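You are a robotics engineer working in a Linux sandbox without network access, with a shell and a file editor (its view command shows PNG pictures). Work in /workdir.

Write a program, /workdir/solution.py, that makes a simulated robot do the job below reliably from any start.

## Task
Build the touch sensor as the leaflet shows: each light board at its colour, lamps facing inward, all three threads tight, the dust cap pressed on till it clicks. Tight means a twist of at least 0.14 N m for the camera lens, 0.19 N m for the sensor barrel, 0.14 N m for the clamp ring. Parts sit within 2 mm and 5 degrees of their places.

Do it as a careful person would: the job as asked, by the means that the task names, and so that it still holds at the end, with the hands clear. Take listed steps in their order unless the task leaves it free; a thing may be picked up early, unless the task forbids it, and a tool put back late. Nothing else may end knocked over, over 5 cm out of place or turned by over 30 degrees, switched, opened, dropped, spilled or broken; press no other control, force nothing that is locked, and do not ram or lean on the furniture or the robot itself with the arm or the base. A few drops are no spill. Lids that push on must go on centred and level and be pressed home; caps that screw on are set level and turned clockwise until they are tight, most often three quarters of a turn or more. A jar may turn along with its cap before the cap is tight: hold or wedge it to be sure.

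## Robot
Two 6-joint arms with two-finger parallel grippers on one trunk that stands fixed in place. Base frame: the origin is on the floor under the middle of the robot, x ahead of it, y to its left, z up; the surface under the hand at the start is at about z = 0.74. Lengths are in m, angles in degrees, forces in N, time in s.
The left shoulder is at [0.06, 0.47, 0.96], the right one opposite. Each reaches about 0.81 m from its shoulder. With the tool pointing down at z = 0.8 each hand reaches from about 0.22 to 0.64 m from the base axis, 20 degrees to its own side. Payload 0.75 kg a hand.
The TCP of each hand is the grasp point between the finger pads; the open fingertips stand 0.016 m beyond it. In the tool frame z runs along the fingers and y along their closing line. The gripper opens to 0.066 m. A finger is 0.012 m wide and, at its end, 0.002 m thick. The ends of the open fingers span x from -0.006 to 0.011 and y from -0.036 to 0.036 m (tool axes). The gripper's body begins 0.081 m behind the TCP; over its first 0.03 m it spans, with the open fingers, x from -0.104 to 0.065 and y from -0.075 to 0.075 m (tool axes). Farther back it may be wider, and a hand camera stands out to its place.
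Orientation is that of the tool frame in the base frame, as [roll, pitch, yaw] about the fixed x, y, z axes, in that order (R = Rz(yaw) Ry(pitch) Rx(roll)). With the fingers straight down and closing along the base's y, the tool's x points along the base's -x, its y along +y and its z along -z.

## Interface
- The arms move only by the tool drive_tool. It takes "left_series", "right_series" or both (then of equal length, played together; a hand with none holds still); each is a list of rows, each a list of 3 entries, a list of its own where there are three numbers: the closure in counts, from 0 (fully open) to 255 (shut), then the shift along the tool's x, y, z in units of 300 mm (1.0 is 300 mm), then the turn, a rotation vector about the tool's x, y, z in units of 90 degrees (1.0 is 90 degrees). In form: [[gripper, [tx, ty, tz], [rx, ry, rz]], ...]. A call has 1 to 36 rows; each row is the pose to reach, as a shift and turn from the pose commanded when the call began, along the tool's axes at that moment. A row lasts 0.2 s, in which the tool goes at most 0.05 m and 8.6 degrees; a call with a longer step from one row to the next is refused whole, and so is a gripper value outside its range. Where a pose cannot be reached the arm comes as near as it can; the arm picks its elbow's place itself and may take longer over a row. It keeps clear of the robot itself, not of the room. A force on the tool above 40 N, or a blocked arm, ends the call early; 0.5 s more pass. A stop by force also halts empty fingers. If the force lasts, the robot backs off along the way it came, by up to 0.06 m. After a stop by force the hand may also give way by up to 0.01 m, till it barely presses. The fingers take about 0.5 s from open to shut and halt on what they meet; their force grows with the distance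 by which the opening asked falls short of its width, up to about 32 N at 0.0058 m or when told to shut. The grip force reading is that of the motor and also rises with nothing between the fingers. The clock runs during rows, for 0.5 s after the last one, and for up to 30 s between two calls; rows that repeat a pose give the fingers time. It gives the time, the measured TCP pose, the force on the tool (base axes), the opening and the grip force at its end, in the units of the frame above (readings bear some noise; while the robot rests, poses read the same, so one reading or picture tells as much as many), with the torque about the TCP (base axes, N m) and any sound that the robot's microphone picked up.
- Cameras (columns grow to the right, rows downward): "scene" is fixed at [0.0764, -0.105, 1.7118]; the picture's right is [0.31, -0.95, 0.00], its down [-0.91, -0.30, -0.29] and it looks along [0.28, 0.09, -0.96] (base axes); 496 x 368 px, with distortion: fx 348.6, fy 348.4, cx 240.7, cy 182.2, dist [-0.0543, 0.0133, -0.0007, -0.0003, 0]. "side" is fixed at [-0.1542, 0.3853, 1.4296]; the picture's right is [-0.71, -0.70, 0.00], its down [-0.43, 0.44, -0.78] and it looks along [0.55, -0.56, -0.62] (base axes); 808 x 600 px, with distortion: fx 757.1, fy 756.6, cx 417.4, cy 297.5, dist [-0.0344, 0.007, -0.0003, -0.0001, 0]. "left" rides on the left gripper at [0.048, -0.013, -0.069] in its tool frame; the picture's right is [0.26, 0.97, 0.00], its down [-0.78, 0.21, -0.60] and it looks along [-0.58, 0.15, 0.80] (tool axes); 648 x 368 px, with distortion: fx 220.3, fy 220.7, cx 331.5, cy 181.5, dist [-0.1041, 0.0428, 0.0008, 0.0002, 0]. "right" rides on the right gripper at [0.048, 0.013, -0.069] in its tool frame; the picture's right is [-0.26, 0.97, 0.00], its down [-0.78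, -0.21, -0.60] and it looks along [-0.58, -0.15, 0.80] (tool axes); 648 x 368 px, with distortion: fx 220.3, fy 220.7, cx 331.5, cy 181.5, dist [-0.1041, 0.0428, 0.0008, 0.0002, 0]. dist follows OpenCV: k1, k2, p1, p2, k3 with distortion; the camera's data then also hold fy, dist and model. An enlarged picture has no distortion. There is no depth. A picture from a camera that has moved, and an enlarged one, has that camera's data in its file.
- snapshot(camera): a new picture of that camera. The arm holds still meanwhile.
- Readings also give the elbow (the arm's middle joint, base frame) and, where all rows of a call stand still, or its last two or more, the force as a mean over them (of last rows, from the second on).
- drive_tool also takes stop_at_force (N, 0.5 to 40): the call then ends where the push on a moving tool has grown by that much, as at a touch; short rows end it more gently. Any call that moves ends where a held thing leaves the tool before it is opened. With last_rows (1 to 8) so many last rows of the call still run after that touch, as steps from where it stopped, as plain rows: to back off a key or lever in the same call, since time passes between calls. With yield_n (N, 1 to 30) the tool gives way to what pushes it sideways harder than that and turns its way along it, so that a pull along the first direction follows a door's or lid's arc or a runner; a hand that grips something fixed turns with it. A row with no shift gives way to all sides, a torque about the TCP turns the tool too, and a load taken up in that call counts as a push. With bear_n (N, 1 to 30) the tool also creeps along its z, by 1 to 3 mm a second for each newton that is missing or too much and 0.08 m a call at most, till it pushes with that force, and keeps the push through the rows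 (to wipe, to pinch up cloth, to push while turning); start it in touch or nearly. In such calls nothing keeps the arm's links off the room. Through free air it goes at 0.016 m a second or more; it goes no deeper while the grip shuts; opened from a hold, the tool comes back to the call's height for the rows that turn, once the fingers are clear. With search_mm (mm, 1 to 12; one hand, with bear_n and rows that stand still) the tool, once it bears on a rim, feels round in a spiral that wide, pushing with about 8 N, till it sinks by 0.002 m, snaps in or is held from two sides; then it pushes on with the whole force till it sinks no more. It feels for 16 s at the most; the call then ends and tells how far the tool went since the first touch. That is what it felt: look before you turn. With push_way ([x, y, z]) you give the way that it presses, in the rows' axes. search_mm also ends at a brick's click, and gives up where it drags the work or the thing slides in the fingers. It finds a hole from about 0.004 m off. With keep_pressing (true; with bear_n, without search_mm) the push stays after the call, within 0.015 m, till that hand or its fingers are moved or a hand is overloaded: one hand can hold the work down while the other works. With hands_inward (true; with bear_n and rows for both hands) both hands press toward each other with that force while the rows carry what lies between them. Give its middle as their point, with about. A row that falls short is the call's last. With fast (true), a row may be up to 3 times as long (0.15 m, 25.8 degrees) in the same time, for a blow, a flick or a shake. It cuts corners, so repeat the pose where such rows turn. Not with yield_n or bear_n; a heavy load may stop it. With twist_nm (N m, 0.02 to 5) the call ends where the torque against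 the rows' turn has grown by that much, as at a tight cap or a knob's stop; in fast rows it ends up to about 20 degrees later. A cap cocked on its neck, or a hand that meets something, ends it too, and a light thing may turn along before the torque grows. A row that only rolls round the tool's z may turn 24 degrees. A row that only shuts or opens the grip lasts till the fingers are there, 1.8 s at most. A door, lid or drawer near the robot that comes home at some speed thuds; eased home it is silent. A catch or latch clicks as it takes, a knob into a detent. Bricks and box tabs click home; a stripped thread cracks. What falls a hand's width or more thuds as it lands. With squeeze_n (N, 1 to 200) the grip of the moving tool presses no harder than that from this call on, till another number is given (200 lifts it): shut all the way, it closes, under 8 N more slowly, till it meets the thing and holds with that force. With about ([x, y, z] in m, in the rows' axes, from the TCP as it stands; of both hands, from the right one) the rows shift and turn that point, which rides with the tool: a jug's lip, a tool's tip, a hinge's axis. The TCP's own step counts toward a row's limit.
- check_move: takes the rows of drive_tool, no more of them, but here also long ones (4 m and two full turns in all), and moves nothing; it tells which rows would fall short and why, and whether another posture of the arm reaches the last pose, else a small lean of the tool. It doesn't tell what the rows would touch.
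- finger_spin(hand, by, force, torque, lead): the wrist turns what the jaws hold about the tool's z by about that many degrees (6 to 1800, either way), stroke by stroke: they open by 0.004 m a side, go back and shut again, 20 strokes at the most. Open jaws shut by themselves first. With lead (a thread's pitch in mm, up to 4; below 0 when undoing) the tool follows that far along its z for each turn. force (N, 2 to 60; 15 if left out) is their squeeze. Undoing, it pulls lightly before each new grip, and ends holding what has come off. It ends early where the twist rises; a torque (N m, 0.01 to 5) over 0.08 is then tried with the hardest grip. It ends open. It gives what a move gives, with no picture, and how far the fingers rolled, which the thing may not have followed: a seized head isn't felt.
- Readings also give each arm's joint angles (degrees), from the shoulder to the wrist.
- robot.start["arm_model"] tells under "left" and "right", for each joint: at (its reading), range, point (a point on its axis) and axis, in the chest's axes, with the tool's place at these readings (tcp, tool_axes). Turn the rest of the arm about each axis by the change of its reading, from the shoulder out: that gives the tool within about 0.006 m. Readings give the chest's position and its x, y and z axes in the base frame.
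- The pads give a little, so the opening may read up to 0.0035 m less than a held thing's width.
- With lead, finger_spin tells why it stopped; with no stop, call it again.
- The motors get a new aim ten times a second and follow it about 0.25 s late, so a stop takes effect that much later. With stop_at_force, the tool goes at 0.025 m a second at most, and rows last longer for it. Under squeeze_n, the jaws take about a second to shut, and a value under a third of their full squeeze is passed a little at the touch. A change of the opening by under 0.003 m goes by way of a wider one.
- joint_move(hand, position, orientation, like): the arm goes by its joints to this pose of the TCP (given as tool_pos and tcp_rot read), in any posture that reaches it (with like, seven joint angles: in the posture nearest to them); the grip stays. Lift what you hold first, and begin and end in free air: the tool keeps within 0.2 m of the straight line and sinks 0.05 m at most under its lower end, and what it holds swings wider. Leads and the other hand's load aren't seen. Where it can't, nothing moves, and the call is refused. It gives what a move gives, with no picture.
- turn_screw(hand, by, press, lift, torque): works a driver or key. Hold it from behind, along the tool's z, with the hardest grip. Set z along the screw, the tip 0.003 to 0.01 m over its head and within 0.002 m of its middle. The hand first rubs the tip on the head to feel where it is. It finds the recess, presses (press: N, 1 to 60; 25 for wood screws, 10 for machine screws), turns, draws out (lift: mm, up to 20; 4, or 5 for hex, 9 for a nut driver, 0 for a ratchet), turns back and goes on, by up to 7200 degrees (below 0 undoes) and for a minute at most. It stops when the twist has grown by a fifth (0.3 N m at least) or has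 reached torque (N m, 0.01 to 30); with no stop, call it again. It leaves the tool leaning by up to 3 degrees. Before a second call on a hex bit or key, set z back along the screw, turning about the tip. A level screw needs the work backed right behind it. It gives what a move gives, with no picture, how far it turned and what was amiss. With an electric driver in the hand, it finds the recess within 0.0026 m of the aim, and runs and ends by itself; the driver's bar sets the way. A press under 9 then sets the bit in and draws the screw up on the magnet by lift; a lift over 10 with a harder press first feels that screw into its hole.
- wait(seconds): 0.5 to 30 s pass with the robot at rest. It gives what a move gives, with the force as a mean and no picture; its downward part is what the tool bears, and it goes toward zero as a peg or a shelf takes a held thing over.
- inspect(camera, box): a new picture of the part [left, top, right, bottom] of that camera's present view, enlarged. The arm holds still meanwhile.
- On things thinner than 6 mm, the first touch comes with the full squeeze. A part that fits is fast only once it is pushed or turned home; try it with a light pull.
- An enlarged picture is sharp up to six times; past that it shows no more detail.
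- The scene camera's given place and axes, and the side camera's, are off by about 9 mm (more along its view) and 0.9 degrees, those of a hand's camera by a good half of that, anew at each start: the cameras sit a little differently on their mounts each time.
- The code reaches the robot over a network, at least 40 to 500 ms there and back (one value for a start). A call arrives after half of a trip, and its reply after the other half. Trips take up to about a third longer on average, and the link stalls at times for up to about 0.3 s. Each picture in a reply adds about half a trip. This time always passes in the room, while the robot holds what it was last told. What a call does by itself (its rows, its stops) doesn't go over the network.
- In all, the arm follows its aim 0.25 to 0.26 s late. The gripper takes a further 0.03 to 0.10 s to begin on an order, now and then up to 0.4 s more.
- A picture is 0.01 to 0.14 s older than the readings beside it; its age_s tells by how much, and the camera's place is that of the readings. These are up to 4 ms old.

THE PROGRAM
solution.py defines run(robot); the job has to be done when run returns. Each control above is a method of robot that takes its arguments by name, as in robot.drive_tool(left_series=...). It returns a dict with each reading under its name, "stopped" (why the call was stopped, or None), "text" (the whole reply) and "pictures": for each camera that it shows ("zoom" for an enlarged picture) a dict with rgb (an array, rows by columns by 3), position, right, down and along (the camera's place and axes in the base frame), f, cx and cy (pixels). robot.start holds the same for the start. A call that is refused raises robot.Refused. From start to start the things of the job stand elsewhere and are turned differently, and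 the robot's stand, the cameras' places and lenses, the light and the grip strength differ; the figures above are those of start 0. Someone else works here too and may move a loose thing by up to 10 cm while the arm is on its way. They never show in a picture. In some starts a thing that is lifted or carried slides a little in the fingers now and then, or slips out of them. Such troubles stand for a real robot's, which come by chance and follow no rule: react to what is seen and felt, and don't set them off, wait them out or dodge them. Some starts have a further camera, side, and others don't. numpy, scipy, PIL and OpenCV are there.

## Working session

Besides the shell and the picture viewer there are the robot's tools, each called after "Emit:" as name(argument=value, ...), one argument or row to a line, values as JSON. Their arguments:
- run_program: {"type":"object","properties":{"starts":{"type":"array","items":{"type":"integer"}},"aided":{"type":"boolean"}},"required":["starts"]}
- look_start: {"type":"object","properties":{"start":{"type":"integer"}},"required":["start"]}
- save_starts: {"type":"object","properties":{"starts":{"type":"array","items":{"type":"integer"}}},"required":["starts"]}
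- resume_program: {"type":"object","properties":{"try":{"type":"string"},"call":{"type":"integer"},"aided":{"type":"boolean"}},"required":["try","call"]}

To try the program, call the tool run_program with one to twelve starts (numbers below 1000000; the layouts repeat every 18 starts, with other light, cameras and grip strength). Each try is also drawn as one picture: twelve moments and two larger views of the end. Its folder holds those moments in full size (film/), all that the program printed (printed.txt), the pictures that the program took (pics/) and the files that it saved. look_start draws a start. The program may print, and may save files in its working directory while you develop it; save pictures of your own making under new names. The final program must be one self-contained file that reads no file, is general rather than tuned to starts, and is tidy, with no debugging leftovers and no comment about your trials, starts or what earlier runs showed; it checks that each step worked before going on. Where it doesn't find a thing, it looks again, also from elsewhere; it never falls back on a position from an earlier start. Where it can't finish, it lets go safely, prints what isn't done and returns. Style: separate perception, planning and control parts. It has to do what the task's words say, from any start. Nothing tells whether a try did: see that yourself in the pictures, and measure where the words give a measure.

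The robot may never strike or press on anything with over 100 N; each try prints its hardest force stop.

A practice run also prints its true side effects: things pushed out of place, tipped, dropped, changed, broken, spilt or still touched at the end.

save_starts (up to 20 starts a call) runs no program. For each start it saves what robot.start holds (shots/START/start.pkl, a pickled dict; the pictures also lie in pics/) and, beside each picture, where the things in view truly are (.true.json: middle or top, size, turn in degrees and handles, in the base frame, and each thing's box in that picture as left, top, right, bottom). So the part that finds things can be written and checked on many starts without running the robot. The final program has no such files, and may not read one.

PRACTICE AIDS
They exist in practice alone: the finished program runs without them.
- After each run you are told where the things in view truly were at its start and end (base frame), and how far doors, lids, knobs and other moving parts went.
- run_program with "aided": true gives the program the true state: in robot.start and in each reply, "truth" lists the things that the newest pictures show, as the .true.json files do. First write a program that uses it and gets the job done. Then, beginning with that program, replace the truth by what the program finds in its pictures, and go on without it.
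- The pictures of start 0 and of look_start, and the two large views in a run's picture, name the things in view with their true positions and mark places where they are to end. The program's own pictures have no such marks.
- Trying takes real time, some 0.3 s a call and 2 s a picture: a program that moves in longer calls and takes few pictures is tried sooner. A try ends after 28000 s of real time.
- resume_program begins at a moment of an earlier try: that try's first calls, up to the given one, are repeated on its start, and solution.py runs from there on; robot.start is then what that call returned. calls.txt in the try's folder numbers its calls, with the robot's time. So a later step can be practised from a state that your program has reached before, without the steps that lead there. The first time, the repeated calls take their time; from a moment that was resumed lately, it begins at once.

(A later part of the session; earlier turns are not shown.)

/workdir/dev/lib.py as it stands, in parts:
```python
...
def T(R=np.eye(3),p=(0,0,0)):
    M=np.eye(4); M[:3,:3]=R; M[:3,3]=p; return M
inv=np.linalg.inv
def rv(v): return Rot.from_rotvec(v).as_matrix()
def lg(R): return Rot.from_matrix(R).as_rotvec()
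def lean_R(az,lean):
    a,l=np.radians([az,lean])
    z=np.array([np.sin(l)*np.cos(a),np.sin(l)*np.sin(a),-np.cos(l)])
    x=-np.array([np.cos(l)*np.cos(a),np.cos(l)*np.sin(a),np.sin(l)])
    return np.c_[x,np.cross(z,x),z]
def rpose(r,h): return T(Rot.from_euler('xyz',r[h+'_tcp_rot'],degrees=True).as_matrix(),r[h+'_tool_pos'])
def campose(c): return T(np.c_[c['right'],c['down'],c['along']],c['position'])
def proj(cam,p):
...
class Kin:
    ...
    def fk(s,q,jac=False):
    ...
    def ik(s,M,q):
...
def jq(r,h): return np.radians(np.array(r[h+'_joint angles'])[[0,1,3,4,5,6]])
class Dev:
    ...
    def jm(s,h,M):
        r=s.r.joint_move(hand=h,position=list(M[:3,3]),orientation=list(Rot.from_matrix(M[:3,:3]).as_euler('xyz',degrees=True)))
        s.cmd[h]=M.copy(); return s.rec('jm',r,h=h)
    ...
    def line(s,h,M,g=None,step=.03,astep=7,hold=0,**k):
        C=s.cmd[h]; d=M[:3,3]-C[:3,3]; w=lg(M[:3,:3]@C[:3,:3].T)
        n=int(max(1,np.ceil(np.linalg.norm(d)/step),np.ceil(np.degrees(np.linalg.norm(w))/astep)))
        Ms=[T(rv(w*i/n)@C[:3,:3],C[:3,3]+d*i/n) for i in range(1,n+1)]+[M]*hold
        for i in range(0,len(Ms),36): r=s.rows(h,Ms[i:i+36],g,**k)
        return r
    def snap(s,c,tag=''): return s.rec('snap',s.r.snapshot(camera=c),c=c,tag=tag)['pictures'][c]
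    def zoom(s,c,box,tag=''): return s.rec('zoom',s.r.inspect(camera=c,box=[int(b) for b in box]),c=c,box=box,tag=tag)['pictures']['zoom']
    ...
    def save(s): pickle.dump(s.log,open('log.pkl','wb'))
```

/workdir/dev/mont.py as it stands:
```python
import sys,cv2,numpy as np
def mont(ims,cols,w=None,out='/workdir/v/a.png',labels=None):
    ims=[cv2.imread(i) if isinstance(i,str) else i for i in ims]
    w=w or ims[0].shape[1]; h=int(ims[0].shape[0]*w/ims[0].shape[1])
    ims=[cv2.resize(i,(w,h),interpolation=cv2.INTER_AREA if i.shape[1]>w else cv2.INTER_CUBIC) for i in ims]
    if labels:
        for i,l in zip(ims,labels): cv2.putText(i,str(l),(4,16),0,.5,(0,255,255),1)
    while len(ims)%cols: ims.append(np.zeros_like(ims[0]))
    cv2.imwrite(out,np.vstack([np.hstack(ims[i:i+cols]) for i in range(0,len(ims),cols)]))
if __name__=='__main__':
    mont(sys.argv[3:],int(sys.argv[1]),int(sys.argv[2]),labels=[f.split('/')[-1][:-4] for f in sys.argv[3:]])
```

View /workdir/v/a.png

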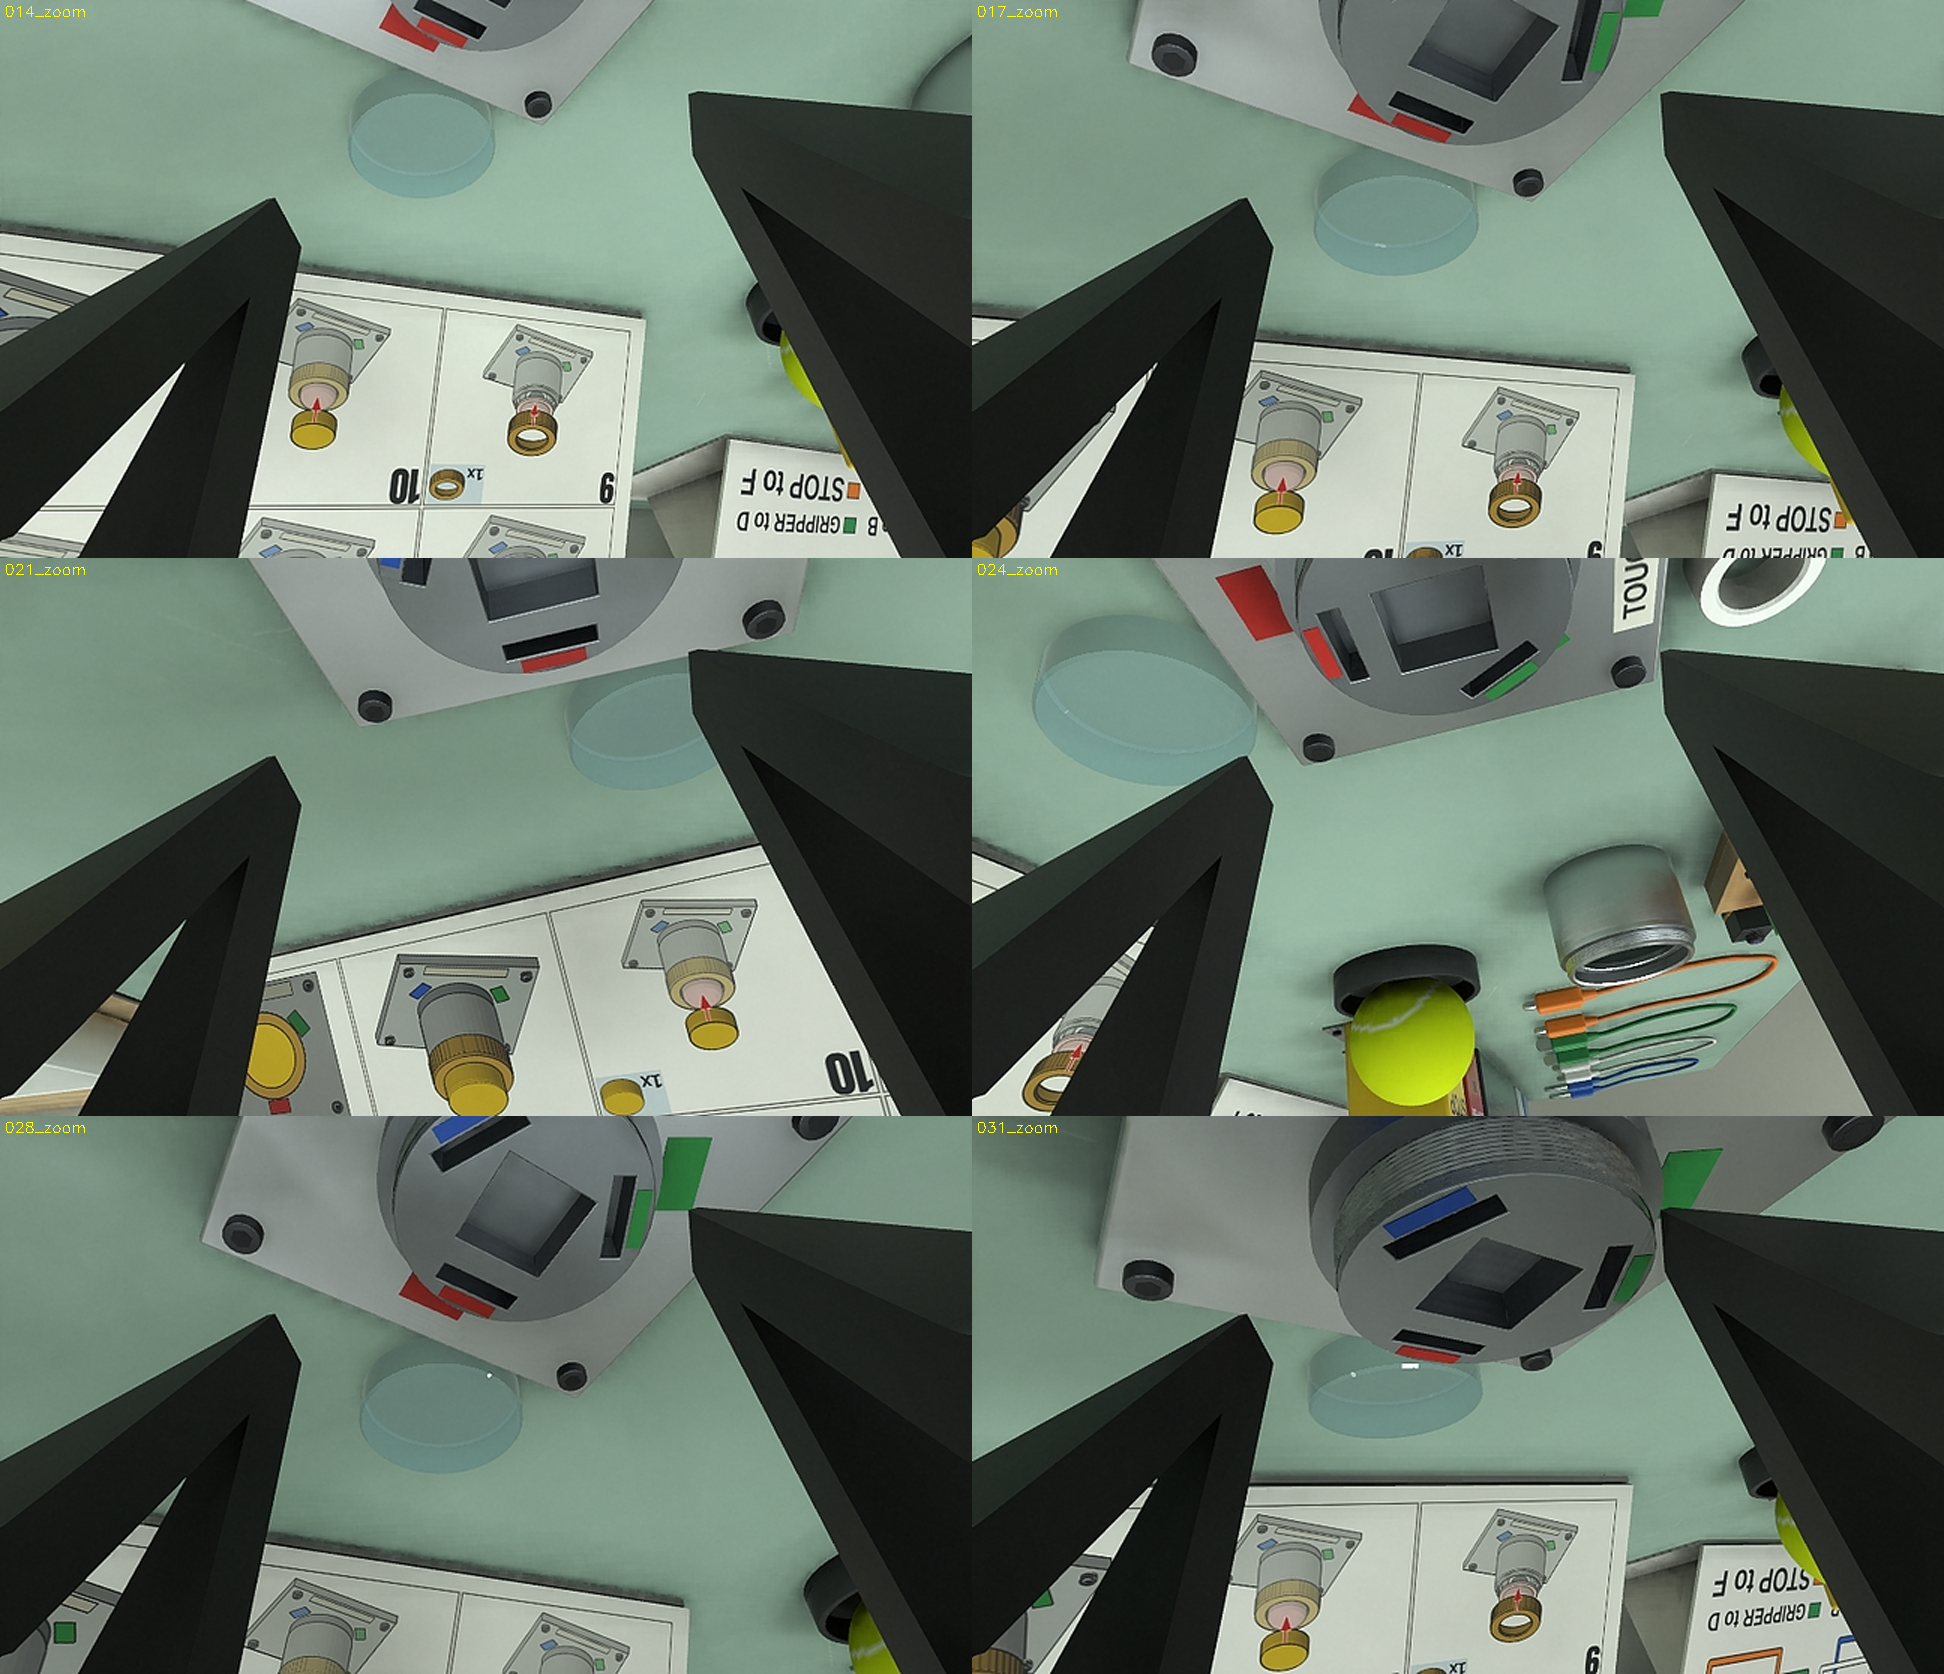

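```bash
cd /workdir; cat > /tmp/a.py <<'E'
import sys; sys.path.insert(0,'/workdir/dev')
from lib import *
np.set_printoptions(precision=3,suppress=True,linewidth=200)
L=pickle.load(open('runs/004_start0/log.pkl','rb'))
st=pickle.load(open('shots/0/start.pkl','rb')); K=Kin(st,'right'); h='right'
for back in (0,.1,.15,.2):
  D=[];Tq=[]
  for e in L[28:]:
    r=e['r']
    if 'right_tool_pos' not in r: continue
    M=rpose(r,h); C=e['cmd'][h]; q=jq(r,h); qm=K.ik(M,q); qc=K.ik(C,q)
    J=K.fk(qm,True)[1]; F=np.array(r['right_wrist_force'])
    D.append(qm-qc); Tq.append(J.T@np.r_[F,r['right_ft_torque']+np.cross(-back*M[:3,2],F)])
  D=np.array(D);Tq=np.array(Tq)
  print(back)
  for j in range(6):
    p=np.polyfit(Tq[:,j],D[:,j],1); print('  ',j,'kp %.1f sag %.2f tau %.2f %.2f res %.3f of %.3f'%(1/p[0],np.degrees(p[1]),Tq[:,j].min(),Tq[:,j].max(),np.degrees(np.std(D[:,j]-np.polyval(p,Tq[:,j]))),np.degrees(np.std(D[:,j]))))
# rectify
import json
def loadcam(f):
    c=json.load(open(f+'.json')); c={k:(np.array(v) if isinstance(v,list) else v) for k,v in c.items()}; c['rgb']=cv2.imread(f+'.png'); return c
out=[]
for f,o in (('runs/002_start0/pics/005_zoom',(.505,-.045)),):
  c=loadcam(f)
  for z in (.746,.765):
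    g=(np.arange(700)-350)*.0002
    X,Y=np.meshgrid(-g,-g,indexing='ij')
    uv=proj(c,np.stack([X+o[0],Y+o[1],X*0+z],-1)).astype(np.float32)
    im=cv2.remap(c['rgb'],uv[...,0],uv[...,1],cv2.INTER_CUBIC)
    for k in range(0,700,50): cv2.line(im,(k,0),(k,8),(0,255,255)); cv2.line(im,(0,k),(8,k),(0,255,255))
    out.append(im)
cv2.imwrite('v/a.png',np.hstack(out))
E
python3 /tmp/a.py
```

```text
0
   0 kp 323.8 sag -0.02 tau -1.13 1.15 res 0.097 of 0.129
   1 kp 529.0 sag 0.46 tau -3.10 4.10 res 0.744 of 0.768
   2 kp 542.7 sag -0.18 tau -5.02 5.69 res 0.147 of 0.388
   3 kp -195.8 sag 0.14 tau -0.21 0.21 res 0.176 of 0.177
   4 kp -562.9 sag 0.25 tau -3.29 3.32 res 0.211 of 0.289
   5 kp -43.2 sag -0.29 tau -0.07 0.07 res 0.199 of 0.203
0.1
   0 kp 301.9 sag -0.02 tau -1.06 1.04 res 0.097 of 0.129
   1 kp 140.2 sag 0.30 tau -2.60 3.24 res 0.463 of 0.768
   2 kp 364.1 sag -0.19 tau -3.25 3.81 res 0.141 of 0.388
   3 kp -354.1 sag 0.14 tau -0.12 0.09 res 0.177 of 0.177
   4 kp -291.1 sag 0.25 tau -1.42 1.44 res 0.237 of 0.289
   5 kp -43.4 sag -0.29 tau -0.07 0.07 res 0.199 of 0.203
0.15
   0 kp 291.2 sag -0.02 tau -1.03 0.99 res 0.097 of 0.129
   1 kp 130.6 sag 0.29 tau -2.43 3.33 res 0.244 of 0.768
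   2 kp 277.5 sag -0.20 tau -2.37 2.87 res 0.141 of 0.388
   3 kp 128.3 sag 0.15 tau -0.11 0.07 res 0.176 of 0.177
   4 kp -473.0 sag 0.25 tau -0.50 0.74 res 0.286 of 0.289
   5 kp -43.5 sag -0.29 tau -0.07 0.07 res 0.199 of 0.203
0.2
   0 kp 280.7 sag -0.02 tau -1.00 0.93 res 0.097 of 0.129
   1 kp 148.9 sag 0.32 tau -2.62 4.14 res 0.117 of 0.768
   2 kp 196.2 sag -0.22 tau -1.63 2.06 res 0.152 of 0.388
   3 kp 81.9 sag 0.15 tau -0.11 0.08 res 0.174 of 0.177
   4 kp 85.4 sag 0.23 tau -0.48 0.49 res 0.099 of 0.289
   5 kp -43.6 sag -0.29 tau -0.07 0.07 res 0.199 of 0.203
```

View /workdir/v/a.png

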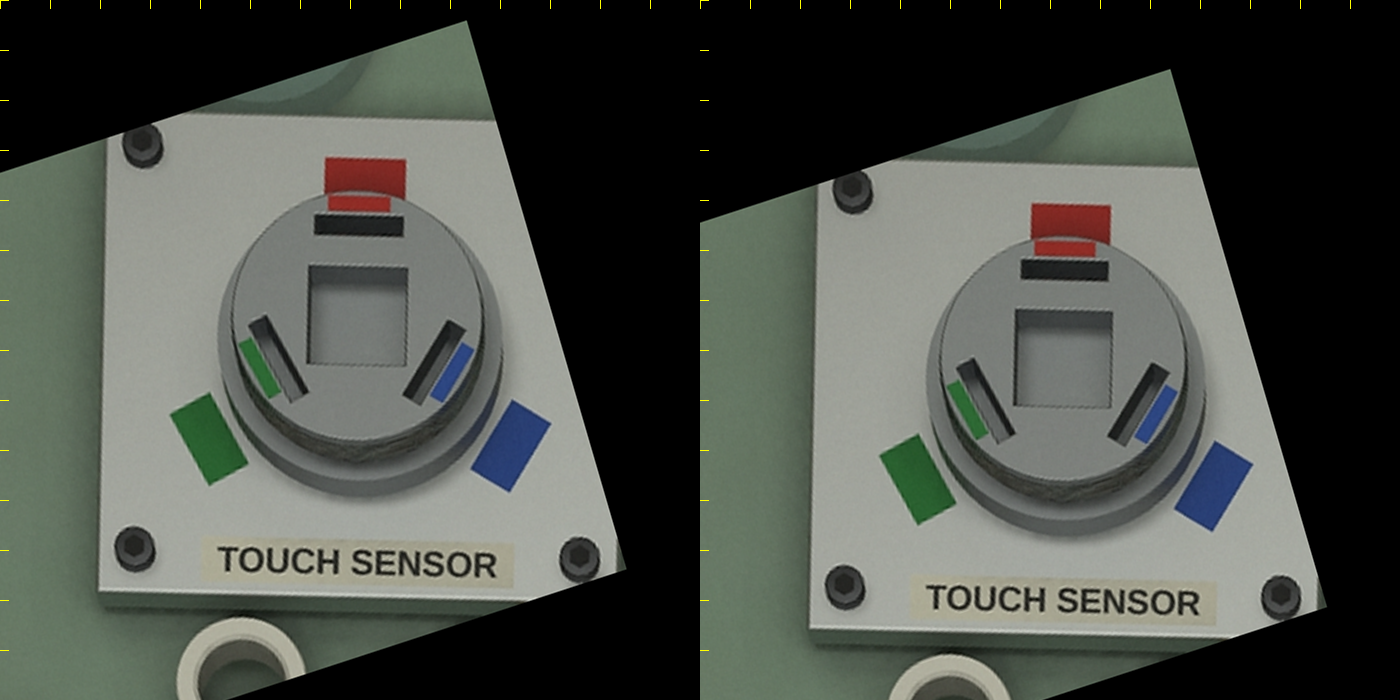

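```bash
cd /workdir; cat > /tmp/a.py <<'E'
import sys; sys.path.insert(0,'/workdir/dev')
from lib import *
from scipy.optimize import least_squares
np.set_printoptions(precision=3,suppress=True,linewidth=200)
L=pickle.load(open('runs/004_start0/log.pkl','rb'))
st=pickle.load(open('shots/0/start.pkl','rb')); K=Kin(st,'right'); h='right'
def elbow(q):
    M=np.eye(4)
    for a,p,d in list(zip(K.ax,K.pt,q-K.q0))[:2]:
        R=rv(a*d); M=M@T(R,p-R@p)
    return M[:3,:3]@K.pt[2]+M[:3,3]
print(K.pt[2],st['right_elbow'])
for i,e in list(enumerate(L))[28:56]+list(enumerate(L))[148:]:
    r=e['r']
    M=rpose(r,h); C=e['cmd'][h]; q=jq(r,h)
    def res(x):
        F=K.fk(x); return np.r_[(F[:3,3]-M[:3,3])/1e-4,lg(F[:3,:3]@M[:3,:3].T)/1.7e-3,(elbow(x)-r['right_elbow'])/1e-4,(x-q)/1.7e-3]
    s=least_squares(res,q); qc=K.ik(C,q)
    print(i,np.degrees(q),np.degrees(s.x),np.degrees(s.x-qc),r['right_elbow'],s.fun[6:9].round(1),round(s.cost,1))
E
python3 /tmp/a.py
```

```text
[ 0.189 -0.341  1.206] [0.1889, -0.3409, 1.206]
28 [43.4 44.7 71.3  1.  38.8 -2.5] [43.412 44.732 71.195  1.019 38.911 -2.523] [-0.039 -0.518  0.163 -0.021  0.133 -0.264] [0.244, -0.296, 1.1309] [0.9 1.8 3.4] 10.5
29 [43.4 44.9 71.   1.  38.9 -2.5] [43.469 44.831 71.002  0.759 38.84  -2.395] [ 0.093 -0.561  0.246 -0.328 -0.074 -0.032] [0.2439, -0.295, 1.131] [ 2.3 -4.4 -2. ] 22.1
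30 [43.4 45.  70.8  1.  39.  -2.5] [43.411 45.004 70.724  0.963 39.024 -2.5  ] [ 0.11  -0.531  0.244 -0.171 -0.026 -0.035] [0.2449, -0.295, 1.1302] [-2.2 -2.7 -1.7] 8.0
31 [43.4 45.1 70.4  1.  39.2 -2.5] [43.408 45.028 70.5    0.954 39.202 -2.497] [ 0.182 -0.649  0.299 -0.227  0.015  0.07 ] [0.2449, -0.295, 1.1302] [-1.6 -2.3 -2.7] 8.8
32 [43.4 45.1 70.4  1.  39.3 -2.6] [43.37  45.042 70.471  0.886 39.191 -2.538] [ 0.218 -0.779  0.55  -0.34  -0.134  0.131] [0.2449, -0.295, 1.1302] [-0.1 -3.3 -3.3] 14.8
33 [43.3 45.3 69.9  1.  39.4 -2.6] [43.305 45.296 69.998  1.123 39.378 -2.657] [ 0.228 -0.669  0.359 -0.15  -0.085  0.112] [0.246, -0.295, 1.129] [-3.7 -0.2 -2.7] 12.9
34 [43.2 45.5 69.6  1.1 39.6 -2.8] [43.221 45.472 69.674  1.034 39.523 -2.76 ] [ 0.217 -0.638  0.318 -0.284 -0.08   0.11 ] [0.2461, -0.2949, 1.128] [ 1.6 -0.4 -0.5] 3.1
35 [43.2 45.5 69.6  1.1 39.6 -2.8] [43.213 45.474 69.656  1.015 39.511 -2.756] [ 0.284 -0.782  0.585 -0.348 -0.233  0.213] [0.2461, -0.2949, 1.128] [ 1.9 -0.6 -0.6] 4.2
36 [43.1 45.7 69.2  1.2 39.8 -2.9] [43.101 45.666 69.258  1.109 39.752 -2.892] [ 0.245 -0.737  0.473 -0.299 -0.133  0.176] [0.247, -0.2948, 1.1272] [ 0.4 -1.4 -1.2] 2.9
37 [43.  45.9 69.   1.2 39.8 -3.1] [42.973 45.908 68.963  1.276 39.834 -3.114] [ 0.19  -0.643  0.466 -0.175 -0.192  0.052] [0.248, -0.295, 1.1259] [-0.5  1.2  1. ] 2.2
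38 [42.9 46.1 68.6  1.3 40.  -3.2] [42.824 46.103 68.54   1.454 40.104 -3.298] [ 0.115 -0.596  0.333 -0.04  -0.066 -0.034] [0.2492, -0.2951, 1.1251] [-3.8  1.1  0.2] 13.5
39 [42.9 46.1 68.6  1.3 40.  -3.2] [42.824 46.109 68.534  1.455 40.073 -3.298] [ 0.042 -0.442  0.038  0.004  0.047 -0.132] [0.2492, -0.2951, 1.1251] [-3.7  1.3 -0. ] 12.5
40 [42.9 46.1 68.6  1.3 40.  -3.2] [42.821 46.116 68.544  1.446 40.038 -3.296] [-0.035 -0.288 -0.241  0.039  0.154 -0.228] [0.2492, -0.2951, 1.1251] [-3.5  1.3 -0.3] 10.8
41 [42.9 46.1 68.6  1.3 40.  -3.2] [42.825 46.123 68.561  1.454 40.038 -3.298] [-0.105 -0.134 -0.511  0.091  0.295 -0.329] [0.2492, -0.2951, 1.1251] [-3.4  1.5 -0.6] 11.4
42 [42.9 46.1 69.   1.3 39.9 -3.2] [42.841 46.142 69.013  1.492 39.842 -3.309] [-0.162  0.031 -0.343  0.174  0.239 -0.439] [0.2492, -0.2951, 1.1251] [-3.5  2.5 -1.5] 16.9
43 [43.  46.2 69.2  1.2 39.8 -3.1] [42.962 46.181 69.167  1.214 39.944 -3.099] [-0.115  0.215 -0.472 -0.059  0.48  -0.329] [0.249, -0.294, 1.125] [-4.4 -3.8 -2.2] 21.6
44 [43.1 46.2 69.5  1.1 39.8 -2.9] [43.089 46.137 69.522  1.132 39.683 -2.912] [-0.063  0.316 -0.399 -0.095  0.359 -0.243] [0.2481, -0.2941, 1.1251] [-0.2  0.5 -1.3] 2.6
45 [43.1 46.2 69.8  1.1 39.6 -2.9] [43.107 46.134 69.8    1.177 39.5   -2.923] [-0.119  0.456 -0.401 -0.003  0.313 -0.356] [0.2481, -0.2941, 1.1251] [-0.9  1.  -1.1] 3.4
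46 [43.2 46.2 69.9  1.1 39.5 -2.7] [43.165 46.133 70.001  1.254 39.488 -2.828] [-0.136  0.599 -0.479  0.12   0.437 -0.363] [0.2481, -0.2941, 1.1251] [-2.7  2.9 -1.1] 14.6
47 [43.2 46.2 69.9  1.1 39.5 -2.7] [43.172 46.131 70.018  1.273 39.499 -2.832] [-0.203  0.739 -0.738  0.186  0.585 -0.47 ] [0.2481, -0.2941, 1.1251] [-2.9  3.1 -1. ] 16.8
48 [43.3 46.2 70.3  1.  39.4 -2.6] [43.353 46.149 70.296  0.844 39.365 -2.49 ] [-0.098  0.899 -0.736 -0.196  0.586 -0.231] [0.2471, -0.2929, 1.125] [ 1.9 -2.6 -0.8] 9.3
49 [43.4 46.2 70.6  1.  39.2 -2.5] [43.377 46.151 70.586  0.865 39.155 -2.439] [-0.149  1.041 -0.719 -0.127  0.511 -0.284] [0.2471, -0.2929, 1.125] [ 1.2 -1.8 -0.9] 5.0
50 [43.4 46.1 71.   0.9 39.1 -2.4] [43.416 46.136 70.981  0.877 39.085 -2.378] [-0.185  1.165 -0.597 -0.067  0.574 -0.328] [0.2471, -0.2929, 1.125] [-0.3 -0.8 -0.2] 0.8
51 [43.5 46.1 71.1  0.8 39.  -2.2] [43.506 46.146 71.116  0.979 38.975 -2.278] [-0.171  1.315 -0.733  0.084  0.597 -0.333] [0.2471, -0.2929, 1.125] [-2.9  2.3 -0.7] 12.0
52 [43.6 46.1 71.4  0.8 38.9 -2.2] [43.53  46.125 71.337  1.028 38.94  -2.287] [-0.224  1.433 -0.782  0.182  0.694 -0.448] [0.2471, -0.2929, 1.125] [-4.1  2.7  0.2] 20.0
53 [43.6 46.1 71.6  0.7 38.7 -2. ] [43.671 46.103 71.655  0.621 38.667 -1.965] [-0.158  1.548 -0.732 -0.176  0.553 -0.233] [0.2461, -0.2921, 1.1252] [ 1.1 -1.1 -0.7] 2.8
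54 [43.7 46.1 72.   0.7 38.6 -1.9] [43.711 46.088 71.97   0.711 38.601 -1.934] [-0.195  1.671 -0.683 -0.035  0.618 -0.309] [0.2461, -0.2921, 1.1252] [-0.4 -0.2 -0.1] 0.4
55 [43.7 46.1 72.2  0.9 38.4 -1.9] [43.725 46.073 72.178  0.91  38.519 -1.96 ] [-0.257  1.792 -0.741  0.214  0.665 -0.444] [0.2461, -0.2921, 1.1252] [-1.2  0.   0.6] 2.8
148 [43.4 45.7 70.9  1.3 38.7 -2.7] [43.397 45.699 70.904  1.309 38.652 -2.702] [-0.054  0.448 -0.128  0.269 -0.127 -0.442] [0.2461, -0.294, 1.1269] [1.1 0.9 0.4] 1.3
149 [43.4 45.7 70.9  1.3 38.7 -2.7] [43.393 45.697 70.914  1.297 38.699 -2.699] [-0.058  0.446 -0.118  0.257 -0.079 -0.44 ] [0.2461, -0.294, 1.1269] [1.1 0.7 0.5] 1.4
150 [43.4 45.7 70.9  1.3 38.7 -2.7] [43.396 45.688 70.923  1.305 38.744 -2.701] [-0.055  0.437 -0.109  0.265 -0.034 -0.441] [0.2461, -0.294, 1.1269] [0.9 0.6 0.8] 1.2
151 [43.4 45.7 70.9  1.3 38.8 -2.7] [43.396 45.691 70.921  1.304 38.793 -2.701] [-0.055  0.44  -0.111  0.264  0.015 -0.441] [0.2461, -0.294, 1.1269] [0.9 0.7 0.7] 1.1
152 [43.4 45.7 71.   1.3 38.8 -2.7] [43.395 45.679 70.919  1.303 38.845 -2.7  ] [-0.056  0.429 -0.113  0.263  0.066 -0.441] [0.2461, -0.294, 1.1269] [0.7 0.4 1.2] 1.8
```

```bash
cd /workdir; cat > dev/fit0.py <<'E'
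"""Offline multi-view fit of model dimensions."""
from lib import *
from scipy.optimize import least_squares
import json
def loadcam(f):
    c=json.load(open(f+'.json')); c={k:(np.array(v) if isinstance(v,list) else v) for k,v in c.items()}; c['rgb']=cv2.imread(f+'.png')[:,:,::-1].copy(); return c
def seg(a,b,n):
    a,b=np.array(a,float),np.array(b,float); t=((np.arange(n)+1)/(n+1))[:,None]
    return np.c_[a+(b-a)*t,np.tile((b-a)/np.linalg.norm(b-a),(n,1))]
def circ(r,z,n,c=(0,0)):
    a=np.arange(n)*2*np.pi/n
    return np.c_[c[0]+r*np.cos(a),c[1]+r*np.sin(a),z+0*a,-np.sin(a),np.cos(a),0*a]
def rect(cx,cy,a,b,z,yaw,na,nb):
    P=[(cx-a/2,cy-b/2,z),(cx+a/2,cy-b/2,z),(cx+a/2,cy+b/2,z),(cx-a/2,cy+b/2,z)]
    E=np.vstack([seg(P[i],P[(i+1)%4],(na,nb)[i%2]) for i in range(4)])
    R=rv([0,0,np.radians(yaw)]); return np.c_[E[:,:3]@R.T,E[:,3:]@R.T]
def cyl(r,z0,z1,c=(0,0),n=32):
    a=np.arange(n)*2*np.pi/n; A=np.r_[np.c_[np.cos(a),np.sin(a),0*a],[[0,0,1],[0,0,-1]]]
    return A,np.r_[r*np.cos(np.pi/n)+A[:n,:2]@np.array(c),z1,-z0]
def box(x0,x1,y0,y1,z0,z1):
    return np.r_[np.eye(3),-np.eye(3)],np.array([x1,y1,z1,-x0,-y0,-z0])
def hidden(P,C,solids,eps):
    h=np.zeros(len(P),bool); D=C-P
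    for A,b in solids:
        num=(b-eps)[None]-P@A.T; den=D@A.T
        with np.errstate(divide='ignore',invalid='ignore'):
            t=num/den
        lo=np.where(den<0,t,0).max(1); hi=np.where(den>0,t,1).min(1)
        h|=(np.maximum(lo,0)<np.minimum(hi,1))
    return h
def pj(c,M,P):
    Q=P@M[:3,:3].T+M[:3,3]
    cc=dict(c); cc.update(position=np.zeros(3),right=np.eye(3)[0],down=np.eye(3)[1],along=np.eye(3)[2])
    return proj(cc,Q)
def search(c,uv,n,R):
    if 'f32' not in c: c['f32']=cv2.GaussianBlur(c['rgb'].astype(np.float32),(0,0),.7)
    s=np.arange(-R-1,R+1.01,.5); t=np.c_[-n[:,1],n[:,0]]; pr=0
    for k in(-1.5,0,1.5):
        g=(uv+k*t)[:,None]+s[None,:,None]*n[:,None]
        pr=pr+cv2.remap(c['f32'],g[...,0].astype(np.float32),g[...,1].astype(np.float32),cv2.INTER_CUBIC)/3
    G=np.linalg.norm(pr[:,2:]-pr[:,:-2],axis=2); s=s[1:-1]
    pk=(G[:,1:-1]>=G[:,:-2])&(G[:,1:-1]>G[:,2:])
    sc=np.where(pk,np.sqrt(G[:,1:-1])*np.exp(-.5*(s[1:-1]/(R*.7))**2),0); i=sc.argmax(1)+1; r=np.arange(len(uv))
    a,b,cc=G[r,i-1],G[r,i],G[r,i+1]
    return s[i]+.5*.5*(a-cc)/np.minimum(a-2*b+cc,-1e-6),np.where(sc.max(1)>0,b,0)
def step(M,x): return M@T(rv(x[3:]),x[:3])
def bundle(model,par,free,cams,Ms,ranges,mask=None,thr=5):
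    """model(par,C)->edges(N,6),solids ; Ms: camera<-object, in mm"""
    par=dict(par)
    for R in ranges:
        obs=[]
        for c,M in zip(cams,Ms):
            C=inv(M)[:3,3]; E,S=model(par,C); uv=pj(c,M,E[:,:3]); t=pj(c,M,E[:,:3]+.01*E[:,3:])-uv; t/=np.linalg.norm(t,axis=1)[:,None]+1e-12; n=np.c_[t[:,1],-t[:,0]]
            H,W=c['rgb'].shape[:2]
            ok=np.isfinite(uv).all(1)&(uv[:,0]>R+3)&(uv[:,0]<W-R-3)&(uv[:,1]>R+3)&(uv[:,1]<H-R-3)
            ok[ok]&=~hidden(E[ok,:3],C,S,.2)
            if mask is not None: ok[ok]&=~mask(c,uv[ok])
            i=np.nonzero(ok)[0]; d,g=search(c,uv[i],n[i],R); k=g>thr
            obs.append((i[k],uv[i[k]]+n[i[k]]*d[k,None],n[i[k]],np.minimum(g[k]/20,1)))
        def res(x):
            p=dict(par); p.update(zip(free,x)); out=[]
            for j,(c,M,(i,uv,n,w)) in enumerate(zip(cams,Ms,obs)):
                y=x[len(free)+6*j:][:6]; M2=step(M,y)
                E=model(p,inv(M2)[:3,3])[0]
                out.append(w*((pj(c,M2,E[i,:3])-uv)*n).sum(1)); out.append(y*[.01,.01,.01,1,1,1])
            out.append((x[:len(free)]-[par[k] for k in free])*.3)
            return np.concatenate(out)
        s=least_squares(res,np.r_[[par[k] for k in free],np.zeros(6*len(Ms))],loss='cauchy',f_scale=max(.3,R/5),x_scale='jac',max_nfev=12)
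        par.update(zip(free,s.x)); Ms=[step(M,s.x[len(free)+6*j:][:6]) for j,M in enumerate(Ms)]
    print('median res',np.median(np.abs(s.fun)).round(3),len(s.fun))
    return par,Ms
def draw(c,M,model,par,k=1):
    C=inv(M)[:3,3]; E,S=model(par,C); ok=np.isfinite(E).all(1); ok[ok]&=~hidden(E[ok,:3],C,S,.2)
    im=cv2.resize(c['rgb'][:,:,::-1],None,fx=k,fy=k,interpolation=cv2.INTER_CUBIC)
    for u in pj(c,M,E[ok,:3]):
        if np.abs(u).max()<5000: cv2.circle(im,tuple(int(v) for v in ((u+.5)*k-.5)*16),16,(0,255,255),-1,cv2.LINE_AA,4)
    return im
def base_model(p,C):
    E=[rect(0,0,p['px'],p['py'],p['pz'],0,20,20),circ(p['rb'],p['zb'],60),rect(0,0,p['pk'],p['pk'],p['zb'],0,8,8)]
    for a in(0,120,240):
        E+=[rect(p['mr'],0,p['ma'],p['mb'],p['mz'],a,6,8),rect(p['sr'],0,p['sa'],p['sb'],p['zb'],a,2,8),rect(p['tr'],0,p['ta'],p['tb'],p['tz'],a,2,7)]
    S=[cyl(p['rb'],0,p['zb']),cyl(p['rc'],0,p['zc'])]
    for sx in(1,-1):
        for sy in(1,-1):
            c=(sx*p['bx'],sy*p['by']); E.append(circ(p['br'],p['bz'],14,c)); S.append(cyl(p['br'],0,p['bz'],c,12))
    E.append(circ(p['rc'],p['zc'],40)); E.append(rect(p['lx'],0,p['la'],p['lb'],p['mz'],0,4,16))
    return np.vstack(E),S
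BASE0=dict(px=96,py=104,pz=6,rb=24.5,zb=24,pk=19.6,mr=35,ma=10,mb=16,mz=6.2,sr=18,sa=4,sb=17.6,tr=22.3,ta=3,tb=12,tz=24.2,rc=28.5,zc=14,bx=41,by=45,br=3.6,bz=9,lx=-41,la=9,lb=62)
E
cat > /tmp/a.py <<'E'
import sys; sys.path.insert(0,'/workdir/dev')
from fit0 import *
from mont import mont
np.set_printoptions(precision=3,suppress=True,linewidth=200)
# hand-picked points: pocket corners (+x+y,+x-y,-x-y,-x+y) and screws
cs=loadcam('runs/002_start0/pics/009_zoom'); cc=loadcam('runs/002_start0/pics/005_zoom')
def pnp(c,P,U):
    K=np.array([[c['f'],0,c['cx']],[0,c['f'],c['cy']],[0,0,1]])
    M=inv(campose(c))@T(p=[.5,-.05,.74]); M[:3,3]*=1000
    s=least_squares(lambda x:np.r_[(pj(c,step(M,x),np.array(P,float))-U).ravel(),x[3:]*30,x[:3]*.05],np.zeros(6)); print(s.fun.round(1)); return step(M,s.x)
h=9.8
Ms=[pnp(cs,[(h,h,24),(h,-h,24),(-h,-h,24),(-h,h,24),(41,45,9),(-41,45,9)],[(479,116),(567,66),(633,116),(546,168),(224,191),(507,413)]),
pnp(cc,[(h,h,24),(h,-h,24),(-h,-h,24),(-h,h,24),(41,45,9),(-41,45,9),(-41,-45,9)],[(343,116),(407,135),(387,197),(322,177),(257,10),(166,254),(465,351)])]
cams=[cs,cc]
for f,P,U in (('028_zoom',[(h,h,24),(h,-h,24),(-h,-h,24),(-h,h,24),(41,45,9),(41,-45,9)],[(538,160),(457,119),(510,35),(597,86),(572,262),(242,120)]),
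              ('024_zoom',[(h,h,24),(h,-h,24),(-h,h,24),(41,45,9),(-41,45,9)],[(425,115),(398,36),(527,91),(346,191),(657,115)]),
              ('031_zoom',[(h,h,24),(h,-h,24),(-h,-h,24),(-h,h,24),(41,-45,9)],[(538,213),(445,192),(514,121),(609,153),(176,167)])):
    c=loadcam('runs/004_start0/pics/'+f); cams.append(c); Ms.append(pnp(c,P,np.array(U)/1.5))
c=loadcam('runs/003_start0/pics/012_zoom'); cams.append(c); Ms.append(Ms[0].copy())
for f,j in (('027_right',2),('023_right',3),('030_right',4)): cams.append(loadcam('runs/004_start0/pics/'+f)); Ms.append(Ms[j].copy())
par=BASE0
free=[k for k in par if k not in('py','pz')]
par,Ms=bundle(base_model,par,[],cams,Ms,[6,4])
par,Ms=bundle(base_model,par,free,cams,Ms,[5,4,3,2,2])
print({k:round(float(v),2) for k,v in par.items()})
for c,M in zip(cams,Ms):
    M=M.copy(); M[:3,3]/=1000; B=campose(c)@M; print(B[:3,3],np.degrees(lg(B[:3,:3])))
mont([draw(c,M,base_model,par,2) for c,M in zip(cams[:6],Ms)][2:],2,1000)
pickle.dump((par,Ms),open('/tmp/base.pkl','wb'))
E
time python3 /tmp/a.py
```

```text
[-0.3  0.4 -1.5  0.1  1.  -0.1  1.  -0.7  0.3 -0.  -0.6  0.2 -0.1  0.1 -0.3  0.5 -0.9 -0.7]
[-0.8  0.1  0.5  2.  -0.5 -0.3 -1.1 -1.5  0.  -0.5  0.8 -0.2  1.1  0.2  0.2  0.2 -0.6  0.5  0.2 -0.7]
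[ 0.1  0.3 -0.9  0.3  0.4 -0.1  0.2 -0.2 -0.  -0.4  0.2  0.   0.7 -0.9 -0.8  0.1  0.6 -0.1]
[ 2.2 -0.3 -1.   0.5 -1.  -0.5 -0.5 -0.1  0.4  0.5 -0.5 -1.2 -1.3  0.1  0.5 -0.1]
[-1.2 -0.6 -0.7 -0.8 -0.2  0.4  1.6  0.3  0.4  0.5  0.7 -0.8 -1.2 -0.   0.6  0.2]
median res 0.498 3074
median res 0.152 3092
{'px': 96.69, 'py': 104.0, 'pz': 6.0, 'rb': 24.64, 'zb': 24.51, 'pk': 19.41, 'mr': 34.98, 'ma': 9.28, 'mb': 16.43, 'mz': 6.58, 'sr': 17.71, 'sa': 3.95, 'sb': 17.32, 'tr': 21.56, 'ta': 3.8, 'tb': 12.39, 'tz': 24.66, 'rc': 28.39, 'zc': 14.58, 'bx': 40.5, 'by': 44.54, 'br': 3.92, 'bz': 9.48, 'lx': -41.49, 'la': 9.13, 'lb': 62.87}
[ 0.503 -0.063  0.734] [ 0.104  0.046 -0.444]
[ 0.506 -0.047  0.734] [ 0.571  0.257 -1.108]
[ 0.501 -0.038  0.739] [ 1.669 -2.668 -1.388]
[ 0.501 -0.041  0.738] [ 0.577 -2.58  -2.433]
[ 0.498 -0.039  0.745] [ 2.084 -2.238 -0.879]
[ 0.499 -0.06   0.739] [ 0.162  0.352 -0.538]
[ 0.501 -0.039  0.739] [ 1.512 -2.536 -1.404]
[ 0.501 -0.041  0.738] [ 0.39  -2.498 -2.465]
[ 0.498 -0.039  0.744] [ 1.979 -2.123 -0.908]
real	0m49.638s
user	0m55.405s
sys	0m0.176s
```

View /workdir/v/a.png

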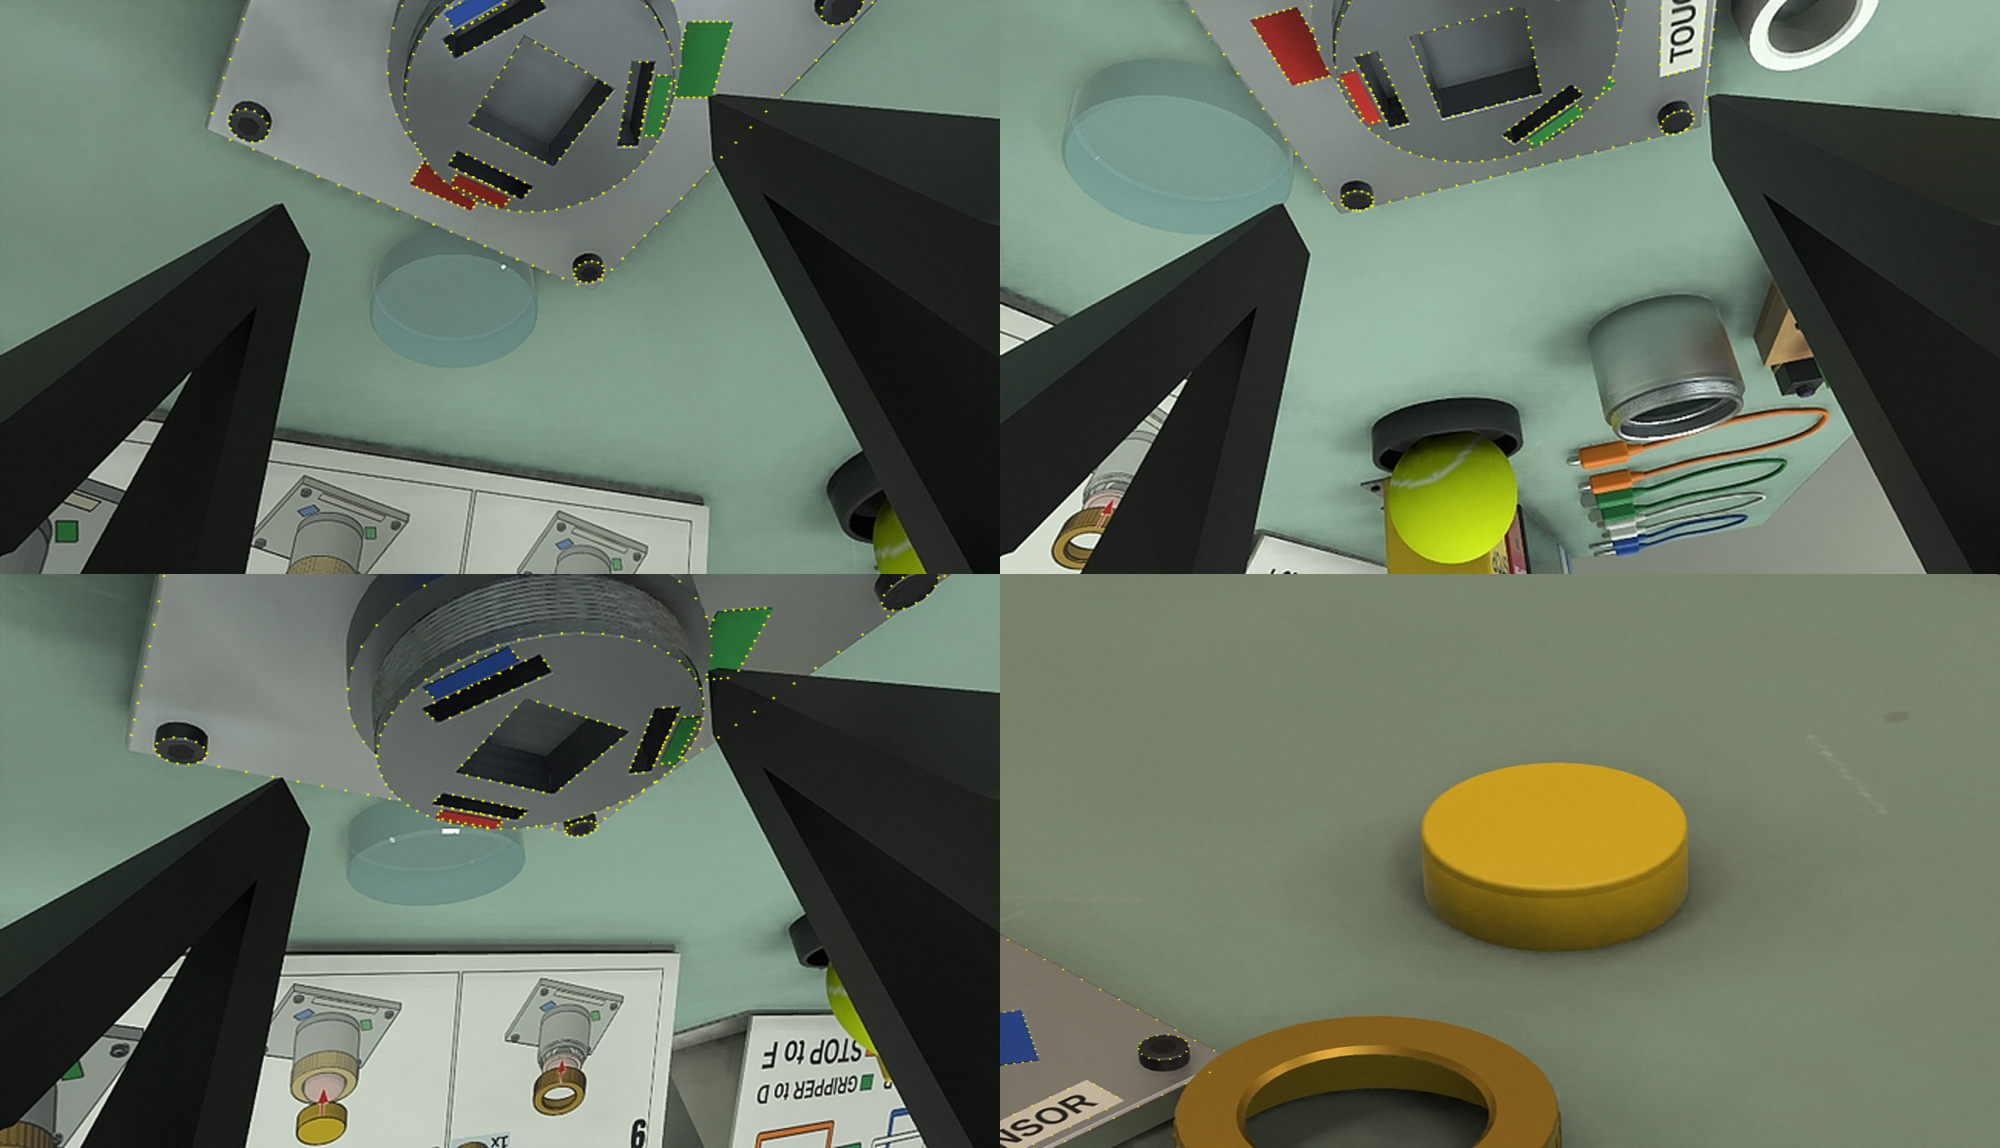

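```bash
cd /workdir; cat > solution.py <<'E'
import sys; sys.path.insert(0,'/workdir/dev')
from lib import *
def run(robot):
    d=Dev(robot)
    try: go(d)
    finally: d.save()
def go(d):
    d.jm('left',T(lean_R(20,0),[.30,.60,1.02]))
    d.jm('right',T(lean_R(-20,0),[.30,-.60,1.02]))
    c=d.snap('scene'); H,W=c['rgb'].shape[:2]
    g=np.stack(np.meshgrid(np.arange(.24,.72,.02),np.arange(-.42,.46,.02),[.74]),-1).reshape(-1,3)
    uv=proj(c,g)
    for i in range(3):
        for j in range(3):
            b=[max(0,i*W/3-4),max(0,j*H/3-3),min(W,(i+1)*W/3+4),min(H,(j+1)*H/3+3)]
            if ((uv[:,0]>b[0])&(uv[:,0]<b[2])&(uv[:,1]>b[1])&(uv[:,1]<b[3])).any(): d.zoom('scene',b,'tile')
    for h in('left','right'):
        z=d.zoom(h,[0,0,648,368],'fingers')
    z=d.zoom('right',[200,0,400,200],'sq'); print(z['rgb'].shape,z['f'],z['cx'],z['cy'])
E
```

```text
(no output)
```

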